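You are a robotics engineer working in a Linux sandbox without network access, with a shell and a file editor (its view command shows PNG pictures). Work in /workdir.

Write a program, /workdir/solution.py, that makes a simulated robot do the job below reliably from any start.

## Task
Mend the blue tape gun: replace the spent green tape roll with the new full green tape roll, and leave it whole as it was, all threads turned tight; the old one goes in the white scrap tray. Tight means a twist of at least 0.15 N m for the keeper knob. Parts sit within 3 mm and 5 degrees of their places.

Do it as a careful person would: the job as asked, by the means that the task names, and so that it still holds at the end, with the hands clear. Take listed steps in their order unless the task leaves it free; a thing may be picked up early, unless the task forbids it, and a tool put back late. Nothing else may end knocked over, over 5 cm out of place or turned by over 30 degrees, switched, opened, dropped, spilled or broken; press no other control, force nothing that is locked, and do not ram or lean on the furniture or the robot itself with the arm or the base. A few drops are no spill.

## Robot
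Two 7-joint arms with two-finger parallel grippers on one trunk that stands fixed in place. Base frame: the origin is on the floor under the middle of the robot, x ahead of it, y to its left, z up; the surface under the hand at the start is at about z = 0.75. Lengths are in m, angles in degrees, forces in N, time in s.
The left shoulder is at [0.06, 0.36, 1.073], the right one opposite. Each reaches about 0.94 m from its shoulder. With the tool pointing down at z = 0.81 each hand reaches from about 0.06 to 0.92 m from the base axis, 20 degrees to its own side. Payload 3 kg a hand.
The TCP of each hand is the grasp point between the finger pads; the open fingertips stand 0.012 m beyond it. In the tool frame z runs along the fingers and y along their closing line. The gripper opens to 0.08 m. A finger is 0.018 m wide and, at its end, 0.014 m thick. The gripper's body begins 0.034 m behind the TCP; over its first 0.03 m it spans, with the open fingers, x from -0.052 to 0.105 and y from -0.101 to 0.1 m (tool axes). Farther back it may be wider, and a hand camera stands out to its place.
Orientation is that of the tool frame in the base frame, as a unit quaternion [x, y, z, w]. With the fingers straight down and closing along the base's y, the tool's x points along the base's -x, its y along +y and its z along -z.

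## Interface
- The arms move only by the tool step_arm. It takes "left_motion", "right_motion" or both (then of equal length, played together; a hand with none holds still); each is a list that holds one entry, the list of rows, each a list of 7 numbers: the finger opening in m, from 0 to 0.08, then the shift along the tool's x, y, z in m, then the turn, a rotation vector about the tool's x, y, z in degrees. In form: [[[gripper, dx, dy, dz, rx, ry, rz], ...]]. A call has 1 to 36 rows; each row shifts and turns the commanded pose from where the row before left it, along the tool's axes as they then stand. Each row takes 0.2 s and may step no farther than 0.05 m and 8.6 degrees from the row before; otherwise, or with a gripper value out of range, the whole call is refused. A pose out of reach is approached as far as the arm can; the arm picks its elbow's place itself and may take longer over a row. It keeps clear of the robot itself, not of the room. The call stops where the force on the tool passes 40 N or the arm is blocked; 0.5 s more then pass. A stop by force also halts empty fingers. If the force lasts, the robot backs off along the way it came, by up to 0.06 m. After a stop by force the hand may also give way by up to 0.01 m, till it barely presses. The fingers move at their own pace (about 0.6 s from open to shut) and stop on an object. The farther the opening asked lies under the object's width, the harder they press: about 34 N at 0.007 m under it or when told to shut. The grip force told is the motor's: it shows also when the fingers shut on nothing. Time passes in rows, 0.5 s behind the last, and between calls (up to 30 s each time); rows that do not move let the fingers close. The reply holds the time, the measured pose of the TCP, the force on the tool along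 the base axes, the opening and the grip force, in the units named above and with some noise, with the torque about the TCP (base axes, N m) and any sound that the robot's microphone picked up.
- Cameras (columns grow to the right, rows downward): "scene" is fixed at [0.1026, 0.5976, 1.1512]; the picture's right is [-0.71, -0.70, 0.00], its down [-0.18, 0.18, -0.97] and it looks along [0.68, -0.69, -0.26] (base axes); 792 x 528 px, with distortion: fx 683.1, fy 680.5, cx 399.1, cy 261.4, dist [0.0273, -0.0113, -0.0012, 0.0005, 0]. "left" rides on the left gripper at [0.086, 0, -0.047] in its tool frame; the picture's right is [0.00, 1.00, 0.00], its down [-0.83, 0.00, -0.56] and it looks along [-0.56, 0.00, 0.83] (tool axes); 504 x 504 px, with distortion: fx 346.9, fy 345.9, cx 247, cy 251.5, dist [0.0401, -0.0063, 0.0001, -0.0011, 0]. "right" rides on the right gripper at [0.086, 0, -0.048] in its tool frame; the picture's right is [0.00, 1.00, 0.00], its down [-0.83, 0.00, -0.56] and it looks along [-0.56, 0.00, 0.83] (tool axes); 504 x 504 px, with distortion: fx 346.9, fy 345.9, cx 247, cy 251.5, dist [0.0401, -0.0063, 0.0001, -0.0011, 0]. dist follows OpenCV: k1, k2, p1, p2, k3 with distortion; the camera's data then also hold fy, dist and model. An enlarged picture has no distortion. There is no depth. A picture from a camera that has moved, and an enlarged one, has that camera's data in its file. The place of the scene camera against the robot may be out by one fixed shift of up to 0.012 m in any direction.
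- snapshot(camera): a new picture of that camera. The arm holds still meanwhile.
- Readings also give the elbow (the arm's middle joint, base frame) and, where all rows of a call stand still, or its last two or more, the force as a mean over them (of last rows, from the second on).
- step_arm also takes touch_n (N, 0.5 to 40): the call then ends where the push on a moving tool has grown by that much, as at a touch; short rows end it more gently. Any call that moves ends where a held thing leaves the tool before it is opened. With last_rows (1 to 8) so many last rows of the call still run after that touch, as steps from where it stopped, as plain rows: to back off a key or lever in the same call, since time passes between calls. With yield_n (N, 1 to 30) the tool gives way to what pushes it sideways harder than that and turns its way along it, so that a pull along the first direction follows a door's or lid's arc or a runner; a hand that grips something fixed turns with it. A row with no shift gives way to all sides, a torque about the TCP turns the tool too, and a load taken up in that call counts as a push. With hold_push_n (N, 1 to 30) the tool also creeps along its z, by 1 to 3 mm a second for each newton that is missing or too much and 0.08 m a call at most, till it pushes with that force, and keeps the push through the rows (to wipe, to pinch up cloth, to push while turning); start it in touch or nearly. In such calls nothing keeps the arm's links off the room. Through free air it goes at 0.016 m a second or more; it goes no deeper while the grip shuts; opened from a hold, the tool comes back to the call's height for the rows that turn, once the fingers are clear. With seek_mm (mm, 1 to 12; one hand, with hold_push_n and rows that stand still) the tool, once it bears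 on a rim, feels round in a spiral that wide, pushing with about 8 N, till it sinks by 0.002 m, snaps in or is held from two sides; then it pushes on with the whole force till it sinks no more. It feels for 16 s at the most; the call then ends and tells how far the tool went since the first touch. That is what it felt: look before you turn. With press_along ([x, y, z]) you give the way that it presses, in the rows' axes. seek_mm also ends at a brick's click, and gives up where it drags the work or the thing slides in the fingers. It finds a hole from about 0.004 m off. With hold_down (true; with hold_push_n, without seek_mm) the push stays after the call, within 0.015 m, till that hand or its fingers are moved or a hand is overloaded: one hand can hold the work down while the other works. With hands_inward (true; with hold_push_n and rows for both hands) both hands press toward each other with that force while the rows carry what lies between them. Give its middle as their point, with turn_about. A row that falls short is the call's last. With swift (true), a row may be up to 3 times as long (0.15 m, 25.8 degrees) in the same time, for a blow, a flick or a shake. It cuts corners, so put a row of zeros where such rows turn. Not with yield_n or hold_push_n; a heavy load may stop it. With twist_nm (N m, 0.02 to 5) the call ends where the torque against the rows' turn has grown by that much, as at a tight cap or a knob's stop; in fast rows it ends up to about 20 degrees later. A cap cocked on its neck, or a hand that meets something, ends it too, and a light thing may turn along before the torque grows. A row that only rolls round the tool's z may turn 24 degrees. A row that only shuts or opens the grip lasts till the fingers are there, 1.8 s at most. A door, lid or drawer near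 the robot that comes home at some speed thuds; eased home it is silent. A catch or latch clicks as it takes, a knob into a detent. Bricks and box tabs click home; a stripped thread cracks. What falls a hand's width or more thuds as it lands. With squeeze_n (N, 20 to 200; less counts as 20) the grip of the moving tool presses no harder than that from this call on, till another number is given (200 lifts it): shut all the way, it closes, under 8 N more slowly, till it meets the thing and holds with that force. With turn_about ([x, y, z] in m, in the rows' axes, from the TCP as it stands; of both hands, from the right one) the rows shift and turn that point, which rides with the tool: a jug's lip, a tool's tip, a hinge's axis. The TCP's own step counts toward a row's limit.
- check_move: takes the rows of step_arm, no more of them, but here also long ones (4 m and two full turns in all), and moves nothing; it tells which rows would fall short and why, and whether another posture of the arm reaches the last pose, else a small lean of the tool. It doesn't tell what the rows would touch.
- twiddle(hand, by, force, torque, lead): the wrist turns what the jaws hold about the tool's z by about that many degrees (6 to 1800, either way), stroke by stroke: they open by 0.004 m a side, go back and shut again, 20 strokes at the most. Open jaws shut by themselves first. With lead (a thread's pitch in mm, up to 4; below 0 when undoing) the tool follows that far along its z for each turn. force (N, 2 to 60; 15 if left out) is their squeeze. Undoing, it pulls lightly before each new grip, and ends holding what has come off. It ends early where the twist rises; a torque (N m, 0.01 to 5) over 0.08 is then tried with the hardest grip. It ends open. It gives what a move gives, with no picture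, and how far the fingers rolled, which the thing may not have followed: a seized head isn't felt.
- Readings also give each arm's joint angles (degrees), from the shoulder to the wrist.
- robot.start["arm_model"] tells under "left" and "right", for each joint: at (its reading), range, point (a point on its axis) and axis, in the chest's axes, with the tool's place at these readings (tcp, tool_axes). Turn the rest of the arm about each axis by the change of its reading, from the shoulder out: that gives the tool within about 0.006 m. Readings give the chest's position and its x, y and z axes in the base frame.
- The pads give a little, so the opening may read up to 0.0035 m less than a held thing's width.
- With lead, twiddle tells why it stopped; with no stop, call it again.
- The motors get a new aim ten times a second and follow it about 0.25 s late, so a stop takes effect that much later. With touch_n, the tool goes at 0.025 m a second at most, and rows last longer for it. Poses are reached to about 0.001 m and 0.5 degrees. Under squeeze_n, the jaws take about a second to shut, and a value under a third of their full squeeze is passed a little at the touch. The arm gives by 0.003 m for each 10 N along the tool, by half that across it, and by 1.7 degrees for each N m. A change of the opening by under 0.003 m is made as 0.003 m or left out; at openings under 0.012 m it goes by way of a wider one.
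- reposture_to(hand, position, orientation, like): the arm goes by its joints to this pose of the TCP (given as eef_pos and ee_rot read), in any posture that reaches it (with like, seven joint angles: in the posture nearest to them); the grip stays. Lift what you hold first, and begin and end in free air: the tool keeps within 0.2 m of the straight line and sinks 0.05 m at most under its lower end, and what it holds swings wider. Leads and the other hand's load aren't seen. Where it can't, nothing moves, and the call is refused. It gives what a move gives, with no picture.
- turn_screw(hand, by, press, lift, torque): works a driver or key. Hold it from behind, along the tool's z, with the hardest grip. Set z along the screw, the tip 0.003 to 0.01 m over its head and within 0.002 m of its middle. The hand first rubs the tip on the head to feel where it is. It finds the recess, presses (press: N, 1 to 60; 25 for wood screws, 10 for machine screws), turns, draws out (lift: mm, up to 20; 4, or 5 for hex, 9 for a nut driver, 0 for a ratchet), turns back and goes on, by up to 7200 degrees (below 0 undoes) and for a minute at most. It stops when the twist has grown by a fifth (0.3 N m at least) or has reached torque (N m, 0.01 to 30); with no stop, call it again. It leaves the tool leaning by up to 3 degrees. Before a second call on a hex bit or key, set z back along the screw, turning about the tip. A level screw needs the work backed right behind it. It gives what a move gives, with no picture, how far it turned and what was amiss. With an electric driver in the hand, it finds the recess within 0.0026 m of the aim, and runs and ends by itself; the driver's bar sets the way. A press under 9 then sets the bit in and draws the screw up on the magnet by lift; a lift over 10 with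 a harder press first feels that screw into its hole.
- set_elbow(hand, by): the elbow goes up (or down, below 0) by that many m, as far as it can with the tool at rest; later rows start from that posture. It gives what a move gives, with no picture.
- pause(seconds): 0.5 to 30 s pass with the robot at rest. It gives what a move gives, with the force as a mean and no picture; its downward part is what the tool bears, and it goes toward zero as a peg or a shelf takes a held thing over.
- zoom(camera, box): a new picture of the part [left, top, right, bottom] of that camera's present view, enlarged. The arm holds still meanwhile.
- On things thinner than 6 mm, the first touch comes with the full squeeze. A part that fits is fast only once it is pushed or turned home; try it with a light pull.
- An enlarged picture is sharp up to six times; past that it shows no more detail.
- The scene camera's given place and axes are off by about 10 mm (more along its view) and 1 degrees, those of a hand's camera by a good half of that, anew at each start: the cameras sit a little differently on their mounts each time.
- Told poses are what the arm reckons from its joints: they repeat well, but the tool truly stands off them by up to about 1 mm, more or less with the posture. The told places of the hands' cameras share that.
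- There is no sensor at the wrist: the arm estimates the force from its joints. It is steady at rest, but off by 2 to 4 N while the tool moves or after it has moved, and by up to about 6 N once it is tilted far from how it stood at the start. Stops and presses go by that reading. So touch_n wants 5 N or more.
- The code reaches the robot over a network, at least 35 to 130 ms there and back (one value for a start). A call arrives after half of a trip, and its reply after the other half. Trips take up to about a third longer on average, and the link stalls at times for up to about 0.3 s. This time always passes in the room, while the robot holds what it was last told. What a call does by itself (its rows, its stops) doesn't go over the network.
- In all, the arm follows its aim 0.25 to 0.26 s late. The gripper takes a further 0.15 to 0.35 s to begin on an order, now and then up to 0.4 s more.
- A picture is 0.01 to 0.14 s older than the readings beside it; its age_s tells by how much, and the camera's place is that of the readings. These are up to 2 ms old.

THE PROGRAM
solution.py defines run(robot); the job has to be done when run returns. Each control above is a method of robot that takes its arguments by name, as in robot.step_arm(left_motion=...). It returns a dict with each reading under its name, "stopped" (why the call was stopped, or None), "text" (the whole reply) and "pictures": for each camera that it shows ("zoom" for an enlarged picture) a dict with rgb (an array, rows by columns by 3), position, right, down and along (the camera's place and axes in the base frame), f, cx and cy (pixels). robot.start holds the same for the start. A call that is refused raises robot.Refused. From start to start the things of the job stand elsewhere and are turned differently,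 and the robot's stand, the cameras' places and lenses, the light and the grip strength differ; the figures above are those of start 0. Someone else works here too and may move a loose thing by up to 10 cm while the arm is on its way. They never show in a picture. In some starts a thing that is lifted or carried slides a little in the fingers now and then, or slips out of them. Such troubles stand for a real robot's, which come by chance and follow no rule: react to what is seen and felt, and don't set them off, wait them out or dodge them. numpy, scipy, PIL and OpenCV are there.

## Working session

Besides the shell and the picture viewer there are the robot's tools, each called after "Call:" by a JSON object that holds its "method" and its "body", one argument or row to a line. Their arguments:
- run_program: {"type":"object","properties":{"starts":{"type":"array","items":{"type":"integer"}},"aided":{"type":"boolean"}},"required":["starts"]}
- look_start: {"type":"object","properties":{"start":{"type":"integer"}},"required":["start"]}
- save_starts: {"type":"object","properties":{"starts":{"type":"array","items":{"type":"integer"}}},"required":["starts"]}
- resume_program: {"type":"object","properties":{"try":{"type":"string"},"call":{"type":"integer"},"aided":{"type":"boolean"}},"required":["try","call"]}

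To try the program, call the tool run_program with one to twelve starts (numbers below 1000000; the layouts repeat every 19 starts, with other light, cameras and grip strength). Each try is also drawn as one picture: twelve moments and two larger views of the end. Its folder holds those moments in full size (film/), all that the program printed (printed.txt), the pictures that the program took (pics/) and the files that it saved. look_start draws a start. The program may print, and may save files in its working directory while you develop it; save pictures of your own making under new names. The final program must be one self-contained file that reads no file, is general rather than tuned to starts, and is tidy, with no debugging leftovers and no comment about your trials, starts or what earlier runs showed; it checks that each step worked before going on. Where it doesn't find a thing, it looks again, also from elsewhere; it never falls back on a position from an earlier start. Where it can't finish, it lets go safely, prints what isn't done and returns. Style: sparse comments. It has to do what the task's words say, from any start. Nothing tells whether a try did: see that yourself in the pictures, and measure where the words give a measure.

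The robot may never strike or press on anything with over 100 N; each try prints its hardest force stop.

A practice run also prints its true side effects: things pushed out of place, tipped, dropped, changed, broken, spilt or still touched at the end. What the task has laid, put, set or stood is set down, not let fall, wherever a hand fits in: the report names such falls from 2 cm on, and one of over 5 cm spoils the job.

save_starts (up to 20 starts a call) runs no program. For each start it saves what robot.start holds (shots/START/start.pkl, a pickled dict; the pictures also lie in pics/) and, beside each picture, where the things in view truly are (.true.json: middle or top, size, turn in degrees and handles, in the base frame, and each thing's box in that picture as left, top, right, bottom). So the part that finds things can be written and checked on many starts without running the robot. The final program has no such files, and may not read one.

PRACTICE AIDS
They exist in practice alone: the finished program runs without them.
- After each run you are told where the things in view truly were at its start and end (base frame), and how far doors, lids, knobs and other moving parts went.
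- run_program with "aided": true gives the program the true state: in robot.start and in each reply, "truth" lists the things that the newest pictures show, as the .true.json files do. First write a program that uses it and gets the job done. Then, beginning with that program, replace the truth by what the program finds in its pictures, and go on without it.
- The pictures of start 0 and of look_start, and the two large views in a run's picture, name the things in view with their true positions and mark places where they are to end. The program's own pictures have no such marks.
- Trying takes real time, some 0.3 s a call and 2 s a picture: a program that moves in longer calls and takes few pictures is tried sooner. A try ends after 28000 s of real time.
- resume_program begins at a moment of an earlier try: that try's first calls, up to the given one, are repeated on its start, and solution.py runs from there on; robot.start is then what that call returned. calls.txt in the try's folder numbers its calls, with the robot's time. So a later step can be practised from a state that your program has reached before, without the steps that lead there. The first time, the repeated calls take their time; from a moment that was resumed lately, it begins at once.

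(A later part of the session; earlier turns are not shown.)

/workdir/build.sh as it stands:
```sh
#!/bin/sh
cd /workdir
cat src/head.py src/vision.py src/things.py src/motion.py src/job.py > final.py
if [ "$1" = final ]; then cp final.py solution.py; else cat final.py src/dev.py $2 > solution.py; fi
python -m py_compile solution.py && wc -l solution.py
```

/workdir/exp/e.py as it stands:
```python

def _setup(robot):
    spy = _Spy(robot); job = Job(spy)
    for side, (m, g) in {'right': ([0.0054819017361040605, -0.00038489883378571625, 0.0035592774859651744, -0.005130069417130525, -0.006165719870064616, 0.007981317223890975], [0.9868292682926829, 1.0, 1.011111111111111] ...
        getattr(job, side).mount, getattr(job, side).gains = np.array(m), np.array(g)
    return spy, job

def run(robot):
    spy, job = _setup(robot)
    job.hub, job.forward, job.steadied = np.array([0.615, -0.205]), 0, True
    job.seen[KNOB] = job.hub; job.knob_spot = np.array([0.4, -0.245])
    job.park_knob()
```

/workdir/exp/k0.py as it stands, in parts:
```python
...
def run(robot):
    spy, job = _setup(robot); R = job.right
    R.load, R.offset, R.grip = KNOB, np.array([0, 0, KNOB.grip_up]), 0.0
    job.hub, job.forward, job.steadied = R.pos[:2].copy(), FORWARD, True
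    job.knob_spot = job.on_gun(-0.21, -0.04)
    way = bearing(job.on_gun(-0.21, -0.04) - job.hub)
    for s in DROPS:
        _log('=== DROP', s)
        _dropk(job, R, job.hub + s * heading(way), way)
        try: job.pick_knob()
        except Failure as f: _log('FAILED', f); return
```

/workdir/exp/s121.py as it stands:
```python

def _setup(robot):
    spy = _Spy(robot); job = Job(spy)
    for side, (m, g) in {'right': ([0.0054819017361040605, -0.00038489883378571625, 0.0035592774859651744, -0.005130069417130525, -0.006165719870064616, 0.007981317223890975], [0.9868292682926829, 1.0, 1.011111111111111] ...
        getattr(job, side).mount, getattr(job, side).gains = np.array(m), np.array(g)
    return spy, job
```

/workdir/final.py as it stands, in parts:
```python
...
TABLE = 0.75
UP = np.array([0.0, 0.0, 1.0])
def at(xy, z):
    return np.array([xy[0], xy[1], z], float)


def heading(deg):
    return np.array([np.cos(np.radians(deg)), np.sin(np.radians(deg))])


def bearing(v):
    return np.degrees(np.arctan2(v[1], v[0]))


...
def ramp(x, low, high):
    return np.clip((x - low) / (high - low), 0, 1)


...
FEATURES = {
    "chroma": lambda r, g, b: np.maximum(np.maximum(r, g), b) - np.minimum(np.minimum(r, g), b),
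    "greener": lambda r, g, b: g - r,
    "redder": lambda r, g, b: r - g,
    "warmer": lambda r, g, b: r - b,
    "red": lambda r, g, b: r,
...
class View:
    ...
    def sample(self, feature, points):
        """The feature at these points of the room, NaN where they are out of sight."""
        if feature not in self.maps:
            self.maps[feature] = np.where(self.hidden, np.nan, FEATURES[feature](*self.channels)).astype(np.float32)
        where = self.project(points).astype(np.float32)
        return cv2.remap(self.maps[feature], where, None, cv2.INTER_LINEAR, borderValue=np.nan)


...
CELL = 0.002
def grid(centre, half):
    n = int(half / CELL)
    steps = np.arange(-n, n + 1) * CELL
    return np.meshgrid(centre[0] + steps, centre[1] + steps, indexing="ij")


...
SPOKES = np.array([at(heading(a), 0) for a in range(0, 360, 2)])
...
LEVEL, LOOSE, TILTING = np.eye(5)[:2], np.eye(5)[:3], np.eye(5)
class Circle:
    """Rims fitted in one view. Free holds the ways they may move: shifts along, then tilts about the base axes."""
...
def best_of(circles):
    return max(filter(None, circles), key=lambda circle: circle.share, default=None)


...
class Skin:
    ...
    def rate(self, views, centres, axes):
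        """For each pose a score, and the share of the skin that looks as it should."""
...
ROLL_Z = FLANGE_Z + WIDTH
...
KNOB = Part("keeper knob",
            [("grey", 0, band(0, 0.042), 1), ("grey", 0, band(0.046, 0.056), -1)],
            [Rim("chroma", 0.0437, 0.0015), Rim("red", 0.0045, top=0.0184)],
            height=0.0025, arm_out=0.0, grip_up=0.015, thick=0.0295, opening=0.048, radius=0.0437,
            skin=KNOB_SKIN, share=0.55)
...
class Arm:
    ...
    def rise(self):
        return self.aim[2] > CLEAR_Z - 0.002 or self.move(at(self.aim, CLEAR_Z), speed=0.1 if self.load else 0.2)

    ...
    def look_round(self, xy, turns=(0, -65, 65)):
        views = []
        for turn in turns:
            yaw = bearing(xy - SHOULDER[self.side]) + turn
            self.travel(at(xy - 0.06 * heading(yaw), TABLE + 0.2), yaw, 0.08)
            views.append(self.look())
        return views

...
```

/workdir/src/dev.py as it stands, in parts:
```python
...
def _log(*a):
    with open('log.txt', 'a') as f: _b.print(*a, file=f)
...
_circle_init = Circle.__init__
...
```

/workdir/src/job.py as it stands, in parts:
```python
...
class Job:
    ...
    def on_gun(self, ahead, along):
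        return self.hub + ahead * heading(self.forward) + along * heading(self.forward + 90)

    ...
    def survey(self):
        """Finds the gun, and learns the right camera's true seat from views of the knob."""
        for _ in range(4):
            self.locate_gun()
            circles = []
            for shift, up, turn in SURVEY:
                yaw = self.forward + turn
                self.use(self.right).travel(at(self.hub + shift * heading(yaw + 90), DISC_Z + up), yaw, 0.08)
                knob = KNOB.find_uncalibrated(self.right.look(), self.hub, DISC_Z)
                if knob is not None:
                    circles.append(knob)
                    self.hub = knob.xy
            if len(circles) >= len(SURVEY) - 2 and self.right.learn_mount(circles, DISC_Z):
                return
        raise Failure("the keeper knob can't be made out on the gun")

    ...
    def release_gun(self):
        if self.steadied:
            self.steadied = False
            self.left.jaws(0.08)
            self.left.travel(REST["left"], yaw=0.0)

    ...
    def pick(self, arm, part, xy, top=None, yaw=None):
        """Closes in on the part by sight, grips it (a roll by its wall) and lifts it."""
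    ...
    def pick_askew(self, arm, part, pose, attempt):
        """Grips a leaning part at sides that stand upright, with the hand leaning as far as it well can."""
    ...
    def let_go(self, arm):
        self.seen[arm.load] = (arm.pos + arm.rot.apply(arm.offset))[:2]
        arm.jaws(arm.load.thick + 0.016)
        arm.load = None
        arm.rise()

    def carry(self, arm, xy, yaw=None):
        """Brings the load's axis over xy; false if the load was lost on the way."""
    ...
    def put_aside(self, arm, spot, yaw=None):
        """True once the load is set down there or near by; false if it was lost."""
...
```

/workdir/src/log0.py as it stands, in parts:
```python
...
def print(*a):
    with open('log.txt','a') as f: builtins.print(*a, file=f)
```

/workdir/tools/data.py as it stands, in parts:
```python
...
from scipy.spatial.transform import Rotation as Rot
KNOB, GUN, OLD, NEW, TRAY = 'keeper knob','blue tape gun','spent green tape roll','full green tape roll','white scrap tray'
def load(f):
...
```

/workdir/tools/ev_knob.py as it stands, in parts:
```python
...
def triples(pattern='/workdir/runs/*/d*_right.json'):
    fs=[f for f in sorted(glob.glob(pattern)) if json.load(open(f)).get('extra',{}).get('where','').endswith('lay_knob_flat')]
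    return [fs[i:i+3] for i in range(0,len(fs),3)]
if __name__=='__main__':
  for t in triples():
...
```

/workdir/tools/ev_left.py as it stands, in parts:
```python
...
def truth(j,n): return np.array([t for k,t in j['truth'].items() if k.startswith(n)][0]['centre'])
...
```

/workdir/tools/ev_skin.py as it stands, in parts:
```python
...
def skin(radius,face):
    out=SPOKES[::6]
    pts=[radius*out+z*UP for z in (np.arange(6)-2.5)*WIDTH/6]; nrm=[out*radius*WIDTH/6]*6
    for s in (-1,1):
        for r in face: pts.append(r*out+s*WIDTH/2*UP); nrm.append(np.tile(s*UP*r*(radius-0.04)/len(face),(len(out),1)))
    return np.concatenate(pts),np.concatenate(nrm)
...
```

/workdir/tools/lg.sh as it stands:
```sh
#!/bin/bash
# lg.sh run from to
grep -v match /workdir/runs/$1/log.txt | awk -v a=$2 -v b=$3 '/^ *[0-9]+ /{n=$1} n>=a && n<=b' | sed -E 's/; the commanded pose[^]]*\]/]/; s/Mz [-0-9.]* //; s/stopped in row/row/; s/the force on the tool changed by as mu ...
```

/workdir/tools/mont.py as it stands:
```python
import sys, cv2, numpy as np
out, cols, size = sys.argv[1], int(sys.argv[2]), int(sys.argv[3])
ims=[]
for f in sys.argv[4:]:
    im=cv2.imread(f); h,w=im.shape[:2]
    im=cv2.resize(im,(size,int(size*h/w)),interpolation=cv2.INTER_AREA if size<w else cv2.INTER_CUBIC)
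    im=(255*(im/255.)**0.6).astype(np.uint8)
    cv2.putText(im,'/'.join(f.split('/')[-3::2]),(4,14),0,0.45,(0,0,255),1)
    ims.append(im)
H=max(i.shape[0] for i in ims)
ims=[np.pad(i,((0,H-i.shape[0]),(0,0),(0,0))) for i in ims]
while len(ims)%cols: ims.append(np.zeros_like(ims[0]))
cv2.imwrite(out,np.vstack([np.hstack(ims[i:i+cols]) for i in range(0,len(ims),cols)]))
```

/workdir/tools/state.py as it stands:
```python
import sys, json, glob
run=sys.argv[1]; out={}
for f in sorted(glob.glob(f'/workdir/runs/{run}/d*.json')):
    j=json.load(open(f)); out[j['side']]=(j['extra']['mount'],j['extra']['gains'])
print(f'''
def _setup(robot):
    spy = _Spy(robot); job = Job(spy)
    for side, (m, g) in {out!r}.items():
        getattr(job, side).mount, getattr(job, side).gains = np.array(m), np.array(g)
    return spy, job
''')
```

```bash
cd /workdir && tools/lg.sh 041_start121 17 140 190 | grep -v "circle" | sed -E 's/ F\[[^]]*\]0//; s/ W\[[^]]*\]0//' | head -70
```

```text
 17 r step t=268.6 [ 0.6749 -0.2043 0.9495] F [0.1 0. 0.2] gap 0.08 0.0 J-7,24,23,106,-12,52,-158 [pick_knob/recover_knob]
 18 look right [pick_knob/recover_knob] B[.653 -.137 .792]0@-90 K[.642 -.273 .789]50@-4 S[.615 -.205 .788]0
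 pose 3 0.0437 [ 0.6166 -0.2081 0.8249] slant 25 way 126 share 0.84 score 1.12
 pose 3 0.0437 [ 0.6171 -0.2074 0.8246] slant 20 way 175 share 0.83 score 1.04
 pose 3 0.0437 [ 0.6179 -0.2058 0.8122] slant 6 way 41 share 0.86 score 0.956
 pose 3 0.0437 [ 0.6157 -0.2027 0.8118] slant 6 way 139 share 0.84 score 0.896
 pose 3 0.0437 [ 0.5574 -0.3096 0.8184] slant 48 way 95 share 0.76 score 0.577
 pose 3 0.0437 [ 0.5778 -0.334 0.7924] slant 42 way 122 share 0.80 score 0.601
 pose 3 0.0437 [ 0.6479 -0.2646 0.8233] slant 17 way 153 share 0.74 score 0.784
 pose 3 0.0437 [ 0.6475 -0.2655 0.8243] slant 19 way 152 share 0.76 score 0.842
 19 r step t=284.2 [ 0.5456 -0.2049 0.9997] F [ 0.7 -1.9 1.2] gap 0.08 0.1 J6,-2,12,132,-0,50,18 [pick_knob/recover_knob/locate/search]
 20 look right [pick_knob/recover_knob/locate/search] B[.653 -.137 .792]0@-90 K[.642 -.273 .789]50@-4 S[.615 -.205 .788]0
 21 r step t=286.1 [ 0.5402 -0.1393 1.0791] F [-2.4 -1. 0.3] gap 0.08 0.0 J9,-4,15,122,1,62,24 [pick_knob/recover_knob/locate/search]
 22 look right [pick_knob/recover_knob/locate/search] B[.653 -.137 .792]0@-90 K[.642 -.273 .789]50@-4 S[.615 -.205 .788]0
 23 r step t=288.6 [ 0.3195 -0.1495 1.0791] F [-0.4 -0.7 0.4] gap 0.08 0.0 J18,-42,19,154,13,67,27 [pick_knob/recover_knob/locate/search]
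 24 look right [pick_knob/recover_knob/locate/search] B[.653 -.137 .792]0@-90 K[.642 -.273 .789]50@-4 S[.615 -.205 .788]0
 25 r step t=291.6 [ 0.5002 -0.3997 1.0796] F [ 0. -1.7 1. ] gap 0.08 0.2 J0,-19,-5,137,-2,61,-4 [pick_knob/recover_knob/locate/search]
 26 look right [pick_knob/recover_knob/locate/search] B[.653 -.137 .792]0@-90 K[.642 -.273 .789]50@-4 S[.615 -.205 .788]0
 27 r step t=294.3 [ 0.7001 -0.1992 1.079 ] F [-0.5 -0.8 0.4] gap 0.08 0.1 J10,20,5,91,-2,70,15 [pick_knob/recover_knob/locate/search]
 28 look right [pick_knob/recover_knob/locate/search] B[.653 -.137 .792]0@-90 K[.642 -.273 .789]50@-4 S[.615 -.205 .788]0
 29 r step t=297.4 [ 0.4195 -0.4591 1.0497] F [-1.4 -1.4 1.3] gap 0.08 0.1 J-5,-30,-10,152,-6,58,-10 [pick_knob/recover_knob/locate/search]
 30 l step t=299.8 [0.3203 0.2001 1.0802] F [ 0.6 -1.3 -1.3] gap 0.08 0.0 J16,-47,14,157,11,70,22 [pick_knob/recover_knob/locate/search]
 31 look left [pick_knob/recover_knob/locate/search] B[.653 -.137 .792]0@-90 K[.642 -.273 .789]50@-4 S[.615 -.205 .788]0
 32 l step t=302.3 [0.5406 0.2797 1.0802] F [-2.5 -0.2 0.4] gap 0.08 0.2 J4,-11,5,129,1,62,9 [pick_knob/recover_knob/locate/search]
 33 look left [pick_knob/recover_knob/locate/search] B[.653 -.137 .792]0@-90 K[.642 -.273 .789]50@-4 S[.615 -.205 .788]0
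 34 l step t=304.6 [0.7005 0.3003 1.0797] F [-2.6 -0.7 0.7] gap 0.08 0.1 J2,16,3,95,-1,68,6 [pick_knob/recover_knob/locate/search]
 35 look left [pick_knob/recover_knob/locate/search] B[.653 -.137 .792]0@-90 K[.642 -.273 .789]50@-4 S[.615 -.205 .788]0
 36 l step t=307.4 [0.5006 0.5496 1.08 ] F [ 1. -0.9 -0.3] gap 0.08 0.0 J-12,-12,-11,131,-3,61,-21 [pick_knob/recover_knob/locate/search]
 37 look left [pick_knob/recover_knob/locate/search] B[.653 -.137 .792]0@-90 K[.642 -.273 .789]50@-4 S[.615 -.205 .788]0
```

```bash
cd /workdir && cat > exp/dropk.py <<'EOF'

def _truth_knob(spy, views):
    k = spy.truth['keeper knob']; best = None
    tilt = k['tilt']; c = np.array(k['centre'])
    if tilt > 90: return None
    for way in range(0, 360, 15) if tilt > 4 else [0]:
        ax = at(np.sin(np.radians(tilt)) * heading(way), np.cos(np.radians(tilt)))
        vs = sorted(views, key=lambda v: -(v.origin - c) @ ax)[:2]
        for v in vs:
            ci = Circle.__new__(Circle); _circle_init(ci, v, KNOB.rims, c - 0.008 * ax, TILTING, 0.003, tilt * heading(way + 90))
            if abs(ci.slant - tilt) < 6 and np.linalg.norm(ci.centre + 0.008 * ci.axis - c) < 0.006 and (best is None or ci.share > best.share): best = ci
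    return best
def _views(job, near):
    return job.right.look_round(near, range(-110, 170, 55))
Job.views_of_knob = _views
def drops(robot, DROPS, hub, forward):
    spy, job = _setup(robot); R = job.right
    R.load, R.offset, R.grip = KNOB, np.array([0, 0, KNOB.grip_up]), 0.0
    job.hub, job.forward, job.steadied = np.array(hub), forward, True
    job.knob_spot = job.on_gun(-0.21, -0.04)
    R.rise(); job.release_gun()
    for way, s in DROPS:
        job.carry(R, job.hub + s * heading(way), job.forward + 90)
        job.let_go(R); spy.pause(seconds=1.0)
        near = job.seen[KNOB]
        for attempt in range(5):
            n0 = spy.n
            views = _views(job, near)
            k = spy.truth['keeper knob']; ci = _truth_knob(spy, views)
            _log('=== DROP', way, s, 'attempt', attempt, 'calls', n0, spy.n, 'near', near, 'truth', k['centre'], k['tilt'], None if ci is None else (ci.centre, round(ci.slant), round(bearing(ci.axis)), round(ci.share, 2)), 'hub', spy.truth['spent green tape roll']['centre'])
            if ci is None: return
            near = job.seen[KNOB] = ci.xy
            if ci.z > TABLE + 0.007:
                job.pick_askew(R, KNOB, ci, attempt)
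                if not job.put_aside(R, job.knob_spot, job.forward + 90): continue
            if job.pick(R, KNOB, job.seen[KNOB], yaw=job.forward + 90): break
        else: return
        job.hub = np.array(spy.truth['spent green tape roll']['centre'][:2])
EOF
cat exp/s121.py exp/dropk.py > exp/e.py && cat >> exp/e.py <<'EOF'
def run(robot):
    drops(robot, [(-70, 0.055), (0, 0.01), (-120, 0.008), (130, 0.05), (180, 0.004), (90, 0.008), (-90, 0.012), (45, 0.04), (-135, 0.05), (100, 0.06), (-45, 0.05), (180, 0.015)], [0.615, -0.205], 0)
EOF
./build.sh dev exp/e.py
```

```text
1310 solution.py
```

Call:
{"method": "resume_program", "body": {
  "try": "035_start121",
  "call": 45,
  "aided": true
}}

```text
start 121: the program crashed; ended at 243 s after 5 calls; force stops 0; side effects: none; picture: runs/042_start121/film.png
truly, at the start (base frame, m): blue tape gun middle [0.655, -0.132, 0.792], turned -89.0 degrees; full green tape roll middle [0.762, 0.246, 0.774], turned 145.0 degrees; keeper knob middle [0.618, -0.2, 0.822], turned -89.0 degrees; spent green tape roll middle [0.618, -0.2, 0.787], turned -89.0 degrees; white scrap tray top [0.566, -0.391, 0.754], turned -75.0 degrees; white scrap tray middle [0.566, -0.391, 0.767], turned -75.0 degrees; ball of used tape middle [0.582, 0.175, 0.762], turned -40.0 degrees; ball of used tape middle [0.528, 0.085, 0.762], turned 10.0 degrees; ball of used tape middle [0.502, 0.235, 0.762], turned -90.0 degrees; empty tape core middle [0.538, 0.34, 0.774], turned -50.0 degrees; marker pen middle [0.515, -0.03, 0.759], turned -86.0 degrees; tape middle [0.843, -0.326, 0.774], turned to 0.0 degrees (shut 0.0, open 75.0); tape middle [0.845, -0.338, 0.774], turned to 0.0 degrees (shut 0.0, open 75.0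); tape middle [0.844, -0.313, 0.774], turned to 0.0 degrees (shut 0.0, open 75.0); tape middle [0.857, -0.292, 0.774], turned to 0.0 degrees (shut 0.0, open 75.0); tape middle [0.867, -0.284, 0.774], turned to 0.0 degrees (shut 0.0, open 75.0)
truly, at the end (base frame, m): blue tape gun middle [0.653, -0.137, 0.792], turned -90.0 degrees; full green tape roll middle [0.762, 0.246, 0.774], turned 145.0 degrees; keeper knob middle [0.639, -0.274, 0.79], turned -10.0 degrees; spent green tape roll middle [0.615, -0.205, 0.788], turned -90.0 degrees; white scrap tray top [0.566, -0.391, 0.754], turned -75.0 degrees; white scrap tray middle [0.566, -0.391, 0.767], turned -75.0 degrees; marker pen middle [0.515, -0.03, 0.759], turned -86.0 degrees; empty tape core middle [0.538, 0.34, 0.774], turned -50.0 degrees; tape gun brake nut middle [0.907, -0.169, 0.801], turned to 0.0 degrees (shut 0.0, open 180.0); nearly used up tape roll middle [0.907, -0.169, 0.782], turned -90.0 degrees; tape gun hub middle [0.907, -0.169, 0.775], turned to -0.0 degrees (shut 0.0, open 360.0); spare tape roll middle [0.888, -0.324, 0.774], turned -90.0 degrees; tape gun middle [0.881, -0.071, 0.78], turned -48.0 degrees; ball of used tape middle [0.502, 0.235, 0.762], turned -90.0 degrees; ball of used tape middle [0.528, 0.085, 0.762], turned 10.0 degrees; half used brown tape roll middle [0.547, 0.595, 0.774], turned -90.0 degrees
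truly, parts that move: tape turns from 0 (shut) to 75 (open) degrees: 0 at the start, 0 to 0 on the way, 0 at the end; tape turns from 0 (shut) to 75 (open) degrees: 0 at the start, 0 to 0 on the way, 0 at the end; tape turns from 0 (shut) to 75 (open) degrees: 0 at the start, 0 to 0 on the way, 0 at the end; tape turns from 0 (shut) to 75 (open) degrees: 0 at the start, 0 to 0 on the way, 0 at the end; tape turns from 0 (shut) to 75 (open) degrees: 0 at the start, 0 to 0 on the way, 0 at the end; tape turns from 0 (shut) to 75 (open) degrees: 0 at the start, 0 to 0 on the way, 0 at the end; tape turns from 0 (shut) to 75 (open) degrees: 0 at the start, 0 to 0 on the way, 0 at the end; tape turns from 0 (shut) to 75 (open) degrees: 0 at the start, 0 to 0 on the way, 0 at the end
Traceback (most recent call last):
  File "solution.py", line 1310, in run
    drops(robot, [(-70, 0.055), (0, 0.01), (-120, 0.008), (130, 0.05), (180, 0.004), (90, 0.008), (-90, 0.012), (45, 0.04), (-135, 0.05), (100, 0.06), (-45, 0.05), (180, 0.015)], [0.615, -0.205], 0)
    ~~~~~^^^^^^^^^^^^^^^^^^^^^^^^^^^^^^^^^^^^^^^^^^^^^^^^^^^^^^^^^^^^^^^^^^^^^^^^^^^^^^^^^^^^^^^^^^^^^^^^^^^^^^^^^^^^^^^^^^^^^^^^^^^^^^^^^^^^^^^^^^^^^^^^^^^^^^^^^^^^^^^^^^^^^^^^^^^^^^^^^^^^^^^^^^^^^
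  File "solution.py", line 1294, in drops
    job.let_go(R); spy.pause(seconds=1.0)
    ~~~~~~~~~~^^^
  File "solution.py", line 863, in let_go
    arm.jaws(arm.load.thick + 0.016)
             ^^^^^^^^^^^^^^
AttributeError: 'NoneType' object has no attribute 'thick'
```

```bash
cd /workdir && grep "===\|left the tool" runs/042_start121/log.txt | cut -c1-230
```

```text
  1 r step t=233.9 [ 0.6148 -0.2052  0.8851] F [ 0.6 -0.1  0.2] Mz -0.28 gap 0.0 14.8 J-37,34,54,120,-38,46,-200  ['stopped in row 6 (right hand): the held thing left the tool; the commanded pose is now the measured one'] []
```

```bash
cd /workdir && for s in 114 115 116 117; do echo == $s; grep -A1 "come off" runs/033_start$s/log.txt | cut -c1-75; grep "look.*set_on_stud" runs/033_start$s/log.txt | cut -c1-220; done
sed -i "s/    R.rise(); job.release_gun()/    R.rise(); job.release_gun(); roll = 'full green tape roll' if full else 'spent green tape roll'/; s/def drops(robot, DROPS, hub, forward):/def drops(robot, DROPS, hub, forward, full=False):/; s/spy.truth\['spent green tape roll'\]/spy.truth[roll]/g" exp/dropk.py
```

```text
== 114
 44 r twid t=239.4 [ 0.698  -0.0816  0.8421] F [ 1.  -0.2  0.7] Mz -0.01 ga
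 45 r step t=240.6 [ 0.698  -0.0816  0.8419] F [ 0.8 -0.2  0.7] Mz -0.02 ga
160 look right [refit_knob/set_on_stud/sits_square] B[.737 -.015 .792]0@-91 F[.697 -.082 .787]0 K[.596 -.101 .869]0@-161 S[.665 -.277 .778]0 W[.659 -.278 .767]0
182 look right [refit_knob/set_on_stud/sits_square] B[.737 -.015 .792]0@-91 F[.697 -.082 .787]0 K[.597 -.1 .878]0@-165 S[.665 -.277 .778]0 W[.659 -.278 .767]0
== 115
 44 r twid t=233.3 [ 0.7588 -0.1492  0.8421] F [ 0.   0.2 -1.6] Mz 0.11 gap
 45 r step t=234.9 [ 0.7588 -0.1492  0.8421] F [ 0.   0.1 -1.6] Mz 0.11 gap
168 look right [refit_knob/set_on_stud/sits_square] B[.79 -.079 .792]0@-84 F[.76 -.151 .787]0 K[.662 -.181 .879]0@-103 S[.72 -.323 .778]0 W[.714 -.323 .767]0
== 116
 44 r twid t=235.4 [ 0.5958 -0.0978  0.8428] F [-0.6  0.1 -2.3] Mz -0.09 ga
 45 r step t=236.7 [ 0.5955 -0.0978  0.8437] F [-1.   0.4 -2.3] Mz -0.08 ga
158 look right [refit_knob/set_on_stud/sits_square] B[.634 -.03 .792]0@-92 F[.593 -.096 .787]0 K[.492 -.112 .878]0@-132 S[.561 -.299 .778]0 W[.555 -.298 .767]0
== 117
 46 r twid t=236.9 [ 0.6427 -0.1515  0.8425] F [-0.3  0.4  0.4] Mz -0.17 ga
 47 r step t=238.0 [ 0.6427 -0.1515  0.8424] F [-0.2  0.4  0.4] Mz -0.16 ga
160 look right [refit_knob/set_on_stud/sits_square] B[.683 -.085 .792]0@-93 F[.641 -.15 .787]0 K[.539 -.164 .877]1@-141 S[.626 -.356 .778]0 W[.622 -.357 .767]0
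```

```bash
cd /workdir && python3 tools/state.py 033_start116 > exp/s116.py; python3 tools/state.py 033_start117 > exp/s117.py; cat exp/s116.py exp/dropk.py > exp/e.py && cat >> exp/e.py <<'EOF'
def run(robot):
    drops(robot, [(-70, 0.055), (0, 0.01), (-120, 0.008), (130, 0.05), (180, 0.004), (90, 0.008), (-90, 0.012), (45, 0.04), (-135, 0.05), (100, 0.06), (-45, 0.05), (180, 0.015)], [0.5955, -0.0978], 0)
EOF
./build.sh dev exp/e.py
```

```text
1310 solution.py
```

Call:
{"method": "resume_program", "body": {
  "try": "033_start116",
  "call": 45,
  "aided": true
}}

```text
start 116: the program ran to its end; ended at 514 s after 148 calls; force stops 0; side effects: marker black was pushed out of place; picture: runs/043_start116/film.png
truly, at the start (base frame, m): blue tape gun middle [0.639, -0.027, 0.792], turned -89.0 degrees; full green tape roll middle [0.677, 0.27, 0.774], turned -85.0 degrees; keeper knob middle [0.601, -0.095, 0.822], turned -89.0 degrees; spent green tape roll middle [0.601, -0.095, 0.787], turned -89.0 degrees; white scrap tray top [0.555, -0.298, 0.754], turned -69.0 degrees; white scrap tray middle [0.555, -0.298, 0.767], turned -69.0 degrees; ball of used tape middle [0.528, 0.185, 0.762], turned 10.0 degrees; ball of used tape middle [0.502, 0.335, 0.762], turned -90.0 degrees; ball of used tape middle [0.582, 0.275, 0.762], turned -40.0 degrees; marker pen middle [0.515, 0.07, 0.759], turned -86.0 degrees; empty tape core middle [0.538, 0.44, 0.774], turned -50.0 degrees; tape middle [0.843, -0.226, 0.774], turned to 0.0 degrees (shut 0.0, open 75.0); tape middle [0.844, -0.213, 0.774], turned to 0.0 degrees (shut 0.0, open 75.0); tape middle [0.845, -0.238, 0.774], turned to 0.0 degrees (shut 0.0, open 75.0); tape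 middle [0.849, -0.201, 0.774], turned to 0.0 degrees (shut 0.0, open 75.0); tape middle [0.851, -0.249, 0.774], turned to 0.0 degrees (shut 0.0, open 75.0)
truly, at the end (base frame, m): blue tape gun middle [0.654, -0.037, 0.792], turned -84.0 degrees; full green tape roll middle [0.677, 0.27, 0.774], turned -85.0 degrees; keeper knob middle [0.55, -0.023, 0.76], turned -161.0 degrees; spent green tape roll middle [0.622, -0.107, 0.788], turned -85.0 degrees; white scrap tray top [0.543, -0.322, 0.754], turned -66.0 degrees; marker pen middle [0.515, 0.078, 0.758], turned -97.0 degrees; empty tape core middle [0.538, 0.44, 0.774], turned -50.0 degrees; tape middle [0.878, -0.102, 0.782], turned to 0.0 degrees (shut 0.0, open 75.0); ball of used tape middle [0.502, 0.335, 0.762], turned -90.0 degrees; tape middle [0.889, -0.108, 0.782], turned to 0.0 degrees (shut 0.0, open 75.0); tape gun brake nut middle [0.907, -0.069, 0.801], turned to 0.0 degrees (shut 0.0, open 180.0); tape gun middle [0.881, 0.029, 0.78], turned -48.0 degrees; tape middle [0.857, -0.192, 0.774], turned to 0.0 degrees (shut 0.0, open 75.0); tape middle [0.9, -0.112, 0.782], turned to 0.0 degrees (shut 0.0, open 75.0); tape middle [0.867, -0.184, 0.774], turned to 0.0 degrees (shut 0.0, open 75.0); nearly used up tape roll middle [0.907, -0.069, 0.782], turned -90.0 degrees
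truly, parts that move: tape turns from 0 (shut) to 75 (open) degrees: 0 at the start, 0 to 0 on the way, 0 at the end; tape turns from 0 (shut) to 75 (open) degrees: 0 at the start, 0 to 0 on the way, 0 at the end; tape turns from 0 (shut) to 75 (open) degrees: 0 at the start, 0 to 0 on the way, 0 at the end; tape turns from 0 (shut) to 75 (open) degrees: 0 at the start, 0 to 0 on the way, 0 at the end; tape turns from 0 (shut) to 75 (open) degrees: 0 at the start, 0 to 0 on the way, 0 at the end; tape turns from 0 (shut) to 75 (open) degrees: 0 at the start, 0 to 0 on the way, 0 at the end; tape turns from 0 (shut) to 75 (open) degrees: 0 at the start, 0 to 0 on the way, 0 at the end; tape turns from 0 (shut) to 75 (open) degrees: 0 at the start, 0 to 0 on the way, 0 at the end
```

```bash
cd /workdir && grep "===\|left the tool" runs/043_start116/log.txt | cut -c1-230
```

```text
=== DROP -70 0.055 attempt 0 calls 7 19 near [ 0.6146 -0.149 ] truth [0.619, -0.156, 0.794] 64 (array([ 0.6142, -0.1484,  0.7898]), 63, -59, np.float64(0.81)) hub [0.596, -0.098, 0.787]
=== DROP 0 0.01 attempt 0 calls 44 56 near [ 0.6042 -0.0969] truth [0.632, -0.081, 0.823] 19 (array([ 0.6292, -0.0809,  0.8168]), 19, 15, np.float64(0.66)) hub [0.595, -0.097, 0.787]
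=== DROP -120 0.008 attempt 0 calls 80 92 near [ 0.6181 -0.1182] truth [0.587, -0.176, 0.789] 50 (array([ 0.5896, -0.1689,  0.7832]), 50, -118, np.float64(0.92)) hub [0.622, -0.111, 0.788]
=== DROP -120 0.008 attempt 1 calls 99 112 near [ 0.5896 -0.1689] truth [0.608, -0.186, 0.788] 45 (array([ 0.6105, -0.1792,  0.7814]), 45, -118, np.float64(0.84)) hub [0.622, -0.107, 0.788]
=== DROP 130 0.05 attempt 0 calls 136 148 near [ 0.5901 -0.0687] truth [0.55, -0.023, 0.76] 180 None hub [0.622, -0.107, 0.788]
```

```bash
cd /workdir && cat > tools/ev_knob2.py <<'EOF'
exec(open('/workdir/tools/ev_knob.py').read().split("if __name__")[0])
import itertools, multiprocessing as mp
def sets():
    out=[]
    for run in sorted(glob.glob('/workdir/runs/0[4-9][0-9]_start*')):
        fs=sorted(glob.glob(run+'/d*_right.json'))
        if '040_' in run: out.append(fs[:6]); continue
        fs=[f for f in fs if json.load(open(f))['extra']['where'].split('/')[-1] in ('recover_knob','') and json.load(open(f))['gap']>0.07]
        out+=[fs[i:i+6] for i in range(0,len(fs)-5,6)]
    return out
def load(t):
    vs,js=zip(*map(dview,t)); k=js[-1]['truth'].get('keeper knob')
    near=np.array(js[2]['pos'][:2])-0.06*Rot.from_quat(js[2]['rot']).apply([1,0,0])[:2]
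    g=js[-1]['truth']['blue tape gun']; hub=np.array(g['centre'][:2])+0.068*heading(g['yaw'])+0.038*heading(g['yaw']-90)
    return vs,k,near,hub
EOF
cat > /tmp/t4.py <<'EOF'
exec(open('/workdir/tools/ev_knob2.py').read())
class P2:
    def __init__(self, views, skin, near, half, zfun):
        random = np.random.default_rng(0)
        centres = at(near, TABLE + 0.045) + random.uniform(-1, 1, (round(0.5e6 * half ** 2), 3)) * (half, half, 0.045)
        axes = random.normal(size=centres.shape)
        for spread in np.geomspace(0.01, 0.0007, 12):
            axes *= np.copysign(1, axes[:, 2:]) / np.linalg.norm(axes, axis=1, keepdims=True)
            centres[:,2]=zfun(centres,axes)
            scores, shares = skin.rate(views, centres, axes)
            parents = np.repeat(np.argsort(-scores)[:30], 15)
            self.centre, self.axis, self.score, self.share = (v[parents[0]] for v in (centres, axes, scores, shares))
            steps = random.normal(size=(len(parents), 6)) * spread
            steps[::15] = 0
            centres, axes = centres[parents] + steps[:, :3], axes[parents] + steps[:, 3:] / 0.035
        self.xy, self.slant = self.centre[:2], np.degrees(np.arccos(min(self.axis[2], 1)))
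ground=lambda c,a: TABLE+0.002+0.0437*np.hypot(a[:,0],a[:,1])
free=lambda c,a: c[:,2]
def one(t):
    vs,k,near,hub=load(t); s=f"{t[0][14:]} truth {k['centre']} {k['tilt']}\n"
    for name,zf,hide in (('free',free,0),('ground',ground,0),('free-h',free,1),('ground-h',ground,1)):
        if hide:
            for v in vs: v.hide(at(hub,ROLL_Z)+0.036*SPOKES,1)
        s+=f'   {name:9s}'
        for three in zip(vs,vs[1:],vs[2:]):
            p=P2(three,KNOB.skin,near,0.1,zf); tilt=p.slant*heading(bearing(p.axis)+90)
            c=best_of(Circle(v,KNOB.rims,p.centre,TILTING,0.005,tilt) for v in three)
            ok=np.linalg.norm(c.centre+0.008*c.axis-k['centre'])<0.007 and abs(c.slant-k['tilt'])<7
            s+=f" {'OK' if ok else '--'} {c.share:.2f} ({np.linalg.norm(p.centre-k['centre'])*1e3:3.0f})"
        s+='\n'
    return s
if __name__=='__main__':
    with mp.Pool(4) as pool:
        for s in pool.map(one,sets()): print(s,end='')
EOF
nproc; OMP_NUM_THREADS=1 python3 /tmp/t4.py; cd runs/043_start116;  python3 /workdir/tools/mont.py /workdir/view/g116.png 6 260 $(ls d*_right.png | while read f; do python3 -c "
import json;j=json.load(open('${f%.png}.json'))
if j['gap']>0.07: print('$f')"; done)
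```

```text
2
040_start121/d006_right.json truth [0.639, -0.274, 0.79] 50
   free      -- 0.40 ( 79) -- 0.46 ( 85) -- 0.38 ( 75) OK 0.86 ( 10)
   ground    -- 0.31 ( 63) -- 0.29 ( 70) OK 0.86 ( 14) OK 0.86 (  9)
   free-h    -- 0.23 ( 92) -- 0.31 ( 29) OK 0.86 ( 13) OK 0.85 ( 10)
   ground-h  -- 0.23 ( 84) -- 0.24 ( 34) OK 0.86 ( 14) OK 0.86 (  9)
041_start121/d008_right.json truth [0.642, -0.273, 0.789] 50
   free      -- 0.41 ( 79) -- 0.38 ( 79) -- 0.44 ( 75) -- 0.42 ( 78)
   ground    -- 0.36 ( 68) -- 0.35 ( 70) -- 0.33 ( 78) OK 0.85 (  8)
   free-h    -- 0.28 ( 97) -- 0.21 ( 88) -- 0.34 ( 36) OK 0.84 (  8)
   ground-h  -- 0.23 ( 82) -- 0.16 ( 30) OK 0.84 ( 10) OK 0.84 (  8)
043_start116/d009_right.json truth [0.619, -0.156, 0.794] 64
   free      -- 0.33 ( 71) -- 0.37 ( 72) -- 0.26 (115) -- 0.31 (108)
   ground    -- 0.38 ( 60) -- 0.28 (105) -- 0.34 (109) OK 0.79 ( 14)
   free-h    -- 0.26 (159) -- 0.27 (117) -- 0.30 (114) -- 0.33 (112)
   ground-h  -- 0.28 (102) -- 0.23 (104) -- 0.31 (109) OK 0.78 ( 13)
043_start116/d046_right.json truth [0.632, -0.081, 0.823] 19
   free      -- 0.33 ( 39) -- 0.44 ( 39) -- 0.29 ( 37) -- 0.30 ( 21)
   ground    -- 0.28 ( 39) -- 0.21 ( 37) -- 0.34 ( 47) -- 0.38 ( 46)
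   free-h    -- 0.27 ( 33) -- 0.18 ( 40) -- 0.29 ( 13) -- 0.32 (  8)
   ground-h  -- 0.08 ( 34) -- 0.07 ( 34) -- 0.24 ( 44) -- 0.27 ( 41)
043_start116/d082_right.json truth [0.587, -0.176, 0.789] 50
   free      -- 0.34 ( 82) OK 0.92 (  9) OK 0.92 (  9) -- 0.37 ( 76)
   ground    -- 0.38 ( 76) OK 0.92 (  9) OK 0.92 (  9) -- 0.28 ( 77)
   free-h    -- 0.27 ( 72) OK 0.90 (  9) OK 0.90 ( 10) OK 0.80 (  9)
   ground-h  OK 0.90 ( 10) OK 0.90 (  9) OK 0.90 ( 10) OK 0.80 (  9)
043_start116/d102_right.json truth [0.608, -0.186, 0.788] 45
   free      -- 0.35 ( 91) -- 0.25 (115) -- 0.34 (114) -- 0.25 (109)
   ground    OK 0.82 (  9) OK 0.83 (  9) OK 0.83 ( 10) OK 0.79 (  9)
   free-h    -- 0.24 (162) -- 0.26 (112) OK 0.81 ( 10) -- 0.23 (109)
   ground-h  OK 0.82 ( 10) OK 0.82 (  9) OK 0.81 ( 10) OK 0.77 (  9)
043_start116/d138_right.json truth [0.55, -0.023, 0.76] 180
   free      -- 0.64 ( 11) -- 0.63 ( 11) -- 0.53 (126) -- 0.41 (123)
   ground    -- 0.49 (  5) -- 0.48 (  5) -- 0.59 (  5) -- 0.38 (105)
   free-h    -- 0.64 ( 12) -- 0.63 ( 11) -- 0.48 ( 11) -- 0.48 (  8)
   ground-h  -- 0.49 (  5) -- 0.60 (  4) -- 0.59 (  6) -- 0.50 (  8)
```

View /workdir/view/g116.png

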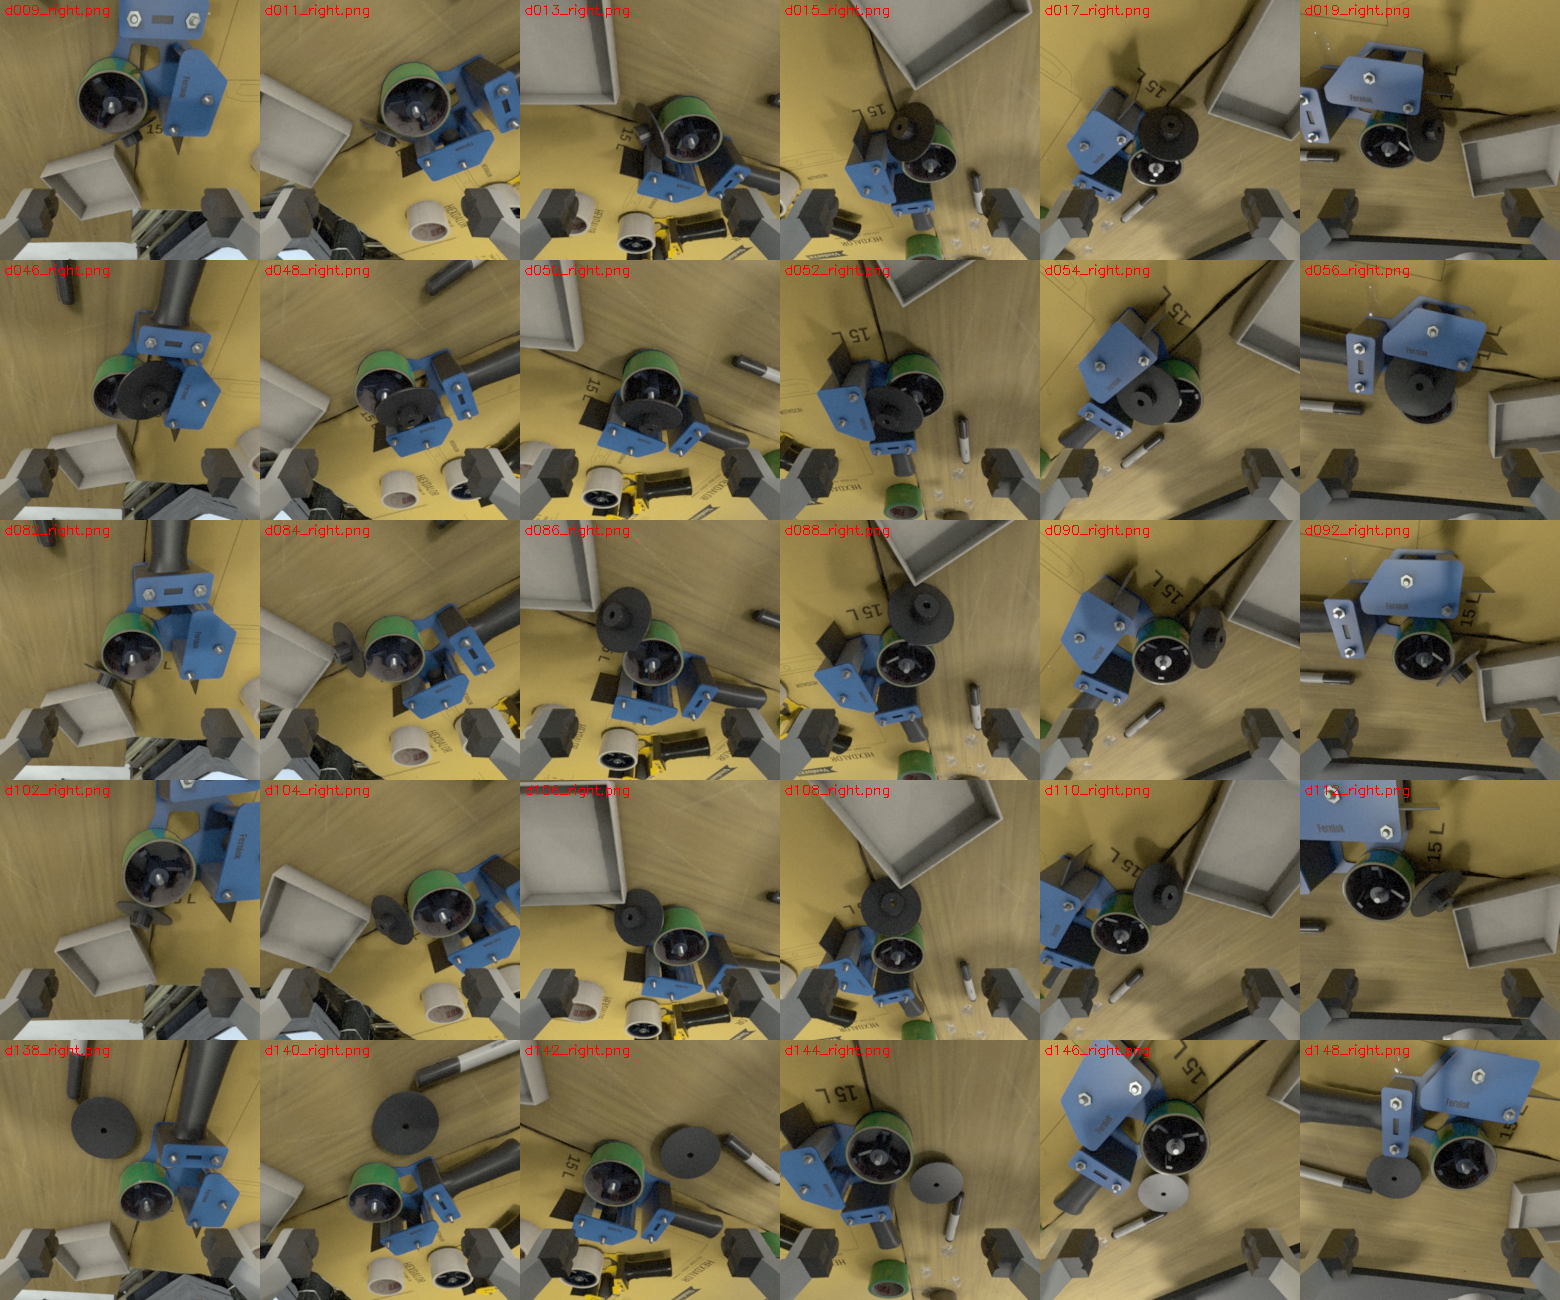

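```bash
cd /workdir && cat > /tmp/t5.py <<'EOF'
exec(open('/workdir/tools/ev_knob2.py').read())
RING = cv2.circle(np.zeros((21, 21), np.uint8), (10, 10), 10, 1)
def pit(r, g, b):
    light = cv2.GaussianBlur(r + g + b, (0, 0), 1.2) + 10
    grey = cv2.filter2D(FEATURES["grey"](r, g, b), -1, RING / RING.sum())
    return ramp(cv2.erode(light, RING) / light, 1.0, 2.0) * ramp(grey, 0.4, 0.8)
def edge(r, g, b):
    slopes = np.array([np.gradient(cv2.GaussianBlur(np.log(c + 10), (0, 0), 1.0)) for c in (r, g, b)])
    return cv2.GaussianBlur(ramp(np.sqrt((slopes ** 2).sum((0, 1))), 0.03, 0.12), (0, 0), 1.0)
FEATURES.update(pit=pit, edge=edge)
def find(views, near):
    x, y = grid(near, 0.14)
    cells = np.concatenate([np.dstack([x, y, np.full_like(x, z)]) for z in np.arange(TABLE + 0.01, TABLE + 0.1, CELL)])
    seen = np.nan_to_num([view.sample("pit", cells) for view in views])
    votes = (seen.sum(0) - seen.max(0))
    cells=cells.reshape(-1,3); votes=votes.ravel(); out=[]
    for _ in range(3):
        i=votes.argmax(); close=np.linalg.norm(cells-cells[i],axis=1)<0.012; v=votes[i]
        w=(votes[close]-0.7*v).clip(0); mouth=np.average(cells[close],0,w+1e-9); votes[close]=0
        tilts=np.array([(a,b,0) for a in range(-75,76,3) for b in range(-75,76,3) if np.hypot(a,b)<=75])
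        turns=Rot.from_rotvec(tilts,degrees=True).inv().as_matrix()
        res=[]
        for depth in (0.0184,0.0):
            pts=mouth+(0.0437*SPOKES[::4]-depth*UP)@turns
            sc=np.sort([np.nan_to_num(view.sample("edge",pts)).mean(1) for view in views],0)[-3:].mean(0)
            j=sc.argmax(); ax=turns[j][2]; res.append((round(float(sc[j]),2),round(np.hypot(*tilts[j][:2])),round(bearing(ax)),mouth-0.0104*ax))
        out.append((round(float(v),2),res))
    return out
def one(t):
    vs,k,near,hub=load(t) if len(t)==6 else load3(t); s=f"{t[0][14:]} truth {k['centre']} {k['tilt']}\n"
    t0=time.time()
    for v,res in find(vs,near): s+=f'    {v} {res}\n'
    return s+f'    {time.time()-t0:.1f} s\n'
def load3(t):
    vs,js=zip(*map(dview,t)); k=js[0]['truth'].get('keeper knob')
    return vs,k,np.array(js[0]['pos'][:2])-0.06*Rot.from_quat(js[0]['rot']).apply([1,0,0])[:2],None
if __name__=='__main__':
    for t in sets()+triples()[::2]: print(one(t),end='')
EOF
python3 /tmp/t5.py
```

```text
040_start121/d006_right.json truth [0.639, -0.274, 0.79] 50
    1.89 [(0.89, 49, -76, array([ 0.639, -0.274,  0.791])), (0.55, 53, -47, array([ 0.636, -0.276,  0.791]))]
    0.22 [(0.25, 47, -145, array([ 0.556, -0.336,  0.829])), (0.27, 67, 117, array([ 0.554, -0.349,  0.832]))]
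    0.2 [(0.65, 69, 5, array([ 0.628, -0.276,  0.77 ])), (0.72, 47, -63, array([ 0.634, -0.268,  0.766]))]
    0.5 s
041_start121/d008_right.json truth [0.642, -0.273, 0.789] 50
    1.0 [(0.91, 51, -62, array([ 0.643, -0.273,  0.79 ])), (0.56, 72, -57, array([ 0.641, -0.272,  0.793]))]
    0.31 [(0.73, 74, 102, array([ 0.645, -0.194,  0.776])), (0.76, 58, 159, array([ 0.651, -0.187,  0.773]))]
    0.3 [(0.77, 60, 63, array([ 0.625, -0.184,  0.8  ])), (0.77, 48, 86, array([ 0.628, -0.183,  0.798]))]
    0.5 s
043_start116/d009_right.json truth [0.619, -0.156, 0.794] 64
    0.95 [(0.92, 63, -59, array([ 0.619, -0.155,  0.795])), (0.69, 63, -31, array([ 0.616, -0.158,  0.795]))]
    0.38 [(0.74, 41, 126, array([ 0.609, -0.067,  0.789])), (0.75, 44, 74, array([ 0.603, -0.068,  0.79 ]))]
    0.37 [(0.77, 45, 70, array([ 0.601, -0.084,  0.803])), (0.75, 47, 45, array([ 0.598, -0.082,  0.803]))]
    0.5 s
043_start116/d046_right.json truth [0.632, -0.081, 0.823] 19
    3.87 [(0.85, 18, 9, array([ 0.63 , -0.08 ,  0.823])), (0.65, 49, 14, array([ 0.626, -0.081,  0.826]))]
    0.26 [(0.66, 74, 78, array([ 0.639, -0.11 ,  0.799])), (0.65, 38, 72, array([ 0.639, -0.106,  0.794]))]
    0.25 [(0.63, 72, 0, array([ 0.683, -0.124,  0.771])), (0.62, 42, -21, array([ 0.686, -0.122,  0.767]))]
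    0.5 s
043_start116/d082_right.json truth [0.587, -0.176, 0.789] 50
    1.97 [(0.9, 51, -118, array([ 0.586, -0.174,  0.79 ])), (0.58, 58, -145, array([ 0.589, -0.176,  0.791]))]
    0.36 [(0.69, 52, -167, array([ 0.59 , -0.17 ,  0.766])), (0.67, 55, -119, array([ 0.586, -0.165,  0.766]))]
    0.34 [(0.77, 52, -31, array([ 0.633, -0.117,  0.79 ])), (0.78, 71, -15, array([ 0.631, -0.119,  0.793]))]
    0.5 s
043_start116/d102_right.json truth [0.608, -0.186, 0.788] 45
    1.62 [(0.94, 44, -118, array([ 0.607, -0.184,  0.787])), (0.7, 50, -147, array([ 0.61 , -0.186,  0.788]))]
    0.49 [(0.8, 70, 31, array([ 0.642, -0.091,  0.776])), (0.81, 43, 78, array([ 0.649, -0.093,  0.772]))]
    0.49 [(0.76, 53, 52, array([ 0.679, -0.116,  0.76 ])), (0.79, 43, 25, array([ 0.678, -0.113,  0.758]))]
    0.5 s
043_start116/d138_right.json truth [0.55, -0.023, 0.76] 180
    5.0 [(0.61, 22, -56, array([ 0.546, -0.018,  0.761])), (0.95, 0, 0, array([ 0.549, -0.022,  0.76 ]))]
    1.0 [(0.7, 20, -27, array([ 0.551, -0.023,  0.769])), (0.64, 9, -90, array([ 0.554, -0.023,  0.768]))]
    0.26 [(0.76, 30, 66, array([ 0.63 , -0.095,  0.811])), (0.81, 45, 82, array([ 0.632, -0.098,  0.813]))]
    0.5 s
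027_start45/d028_right.json truth [0.544, -0.222, 0.79] 51
    2.0 [(0.95, 49, -166, array([ 0.544, -0.222,  0.789])), (0.43, 73, -173, array([ 0.546, -0.223,  0.793]))]
    0.26 [(0.69, 69, 23, array([ 0.632, -0.187,  0.773])), (0.72, 51, -3, array([ 0.633, -0.183,  0.77 ]))]
    0.24 [(0.74, 72, -85, array([ 0.649, -0.201,  0.791])), (0.72, 62, -67, array([ 0.646, -0.202,  0.789]))]
    0.3 s
027_start45/d093_right.json truth [0.553, -0.216, 0.792] 60
    2.0 [(0.92, 58, -168, array([ 0.553, -0.215,  0.792])), (0.4, 75, -180, array([ 0.554, -0.217,  0.794]))]
    0.36 [(0.7, 40, 13, array([ 0.644, -0.212,  0.787])), (0.75, 46, -11, array([ 0.643, -0.209,  0.788]))]
    0.28 [(0.77, 36, 9, array([ 0.62 , -0.202,  0.806])), (0.74, 58, 39, array([ 0.62 , -0.207,  0.809]))]
    0.3 s
035_start121/d055_right.json truth [0.642, -0.273, 0.789] 50
    0.2 [(0.68, 70, -140, array([ 0.644, -0.171,  0.796])), (0.66, 37, 76, array([ 0.635, -0.184,  0.791]))]
    0.16 [(0.67, 74, -159, array([ 0.634, -0.18 ,  0.813])), (0.63, 37, 104, array([ 0.626, -0.19 ,  0.808]))]
    0.15 [(0.59, 54, 161, array([ 0.589, -0.204,  0.813])), (0.48, 50, 17, array([ 0.573, -0.204,  0.812]))]
    0.3 s
```

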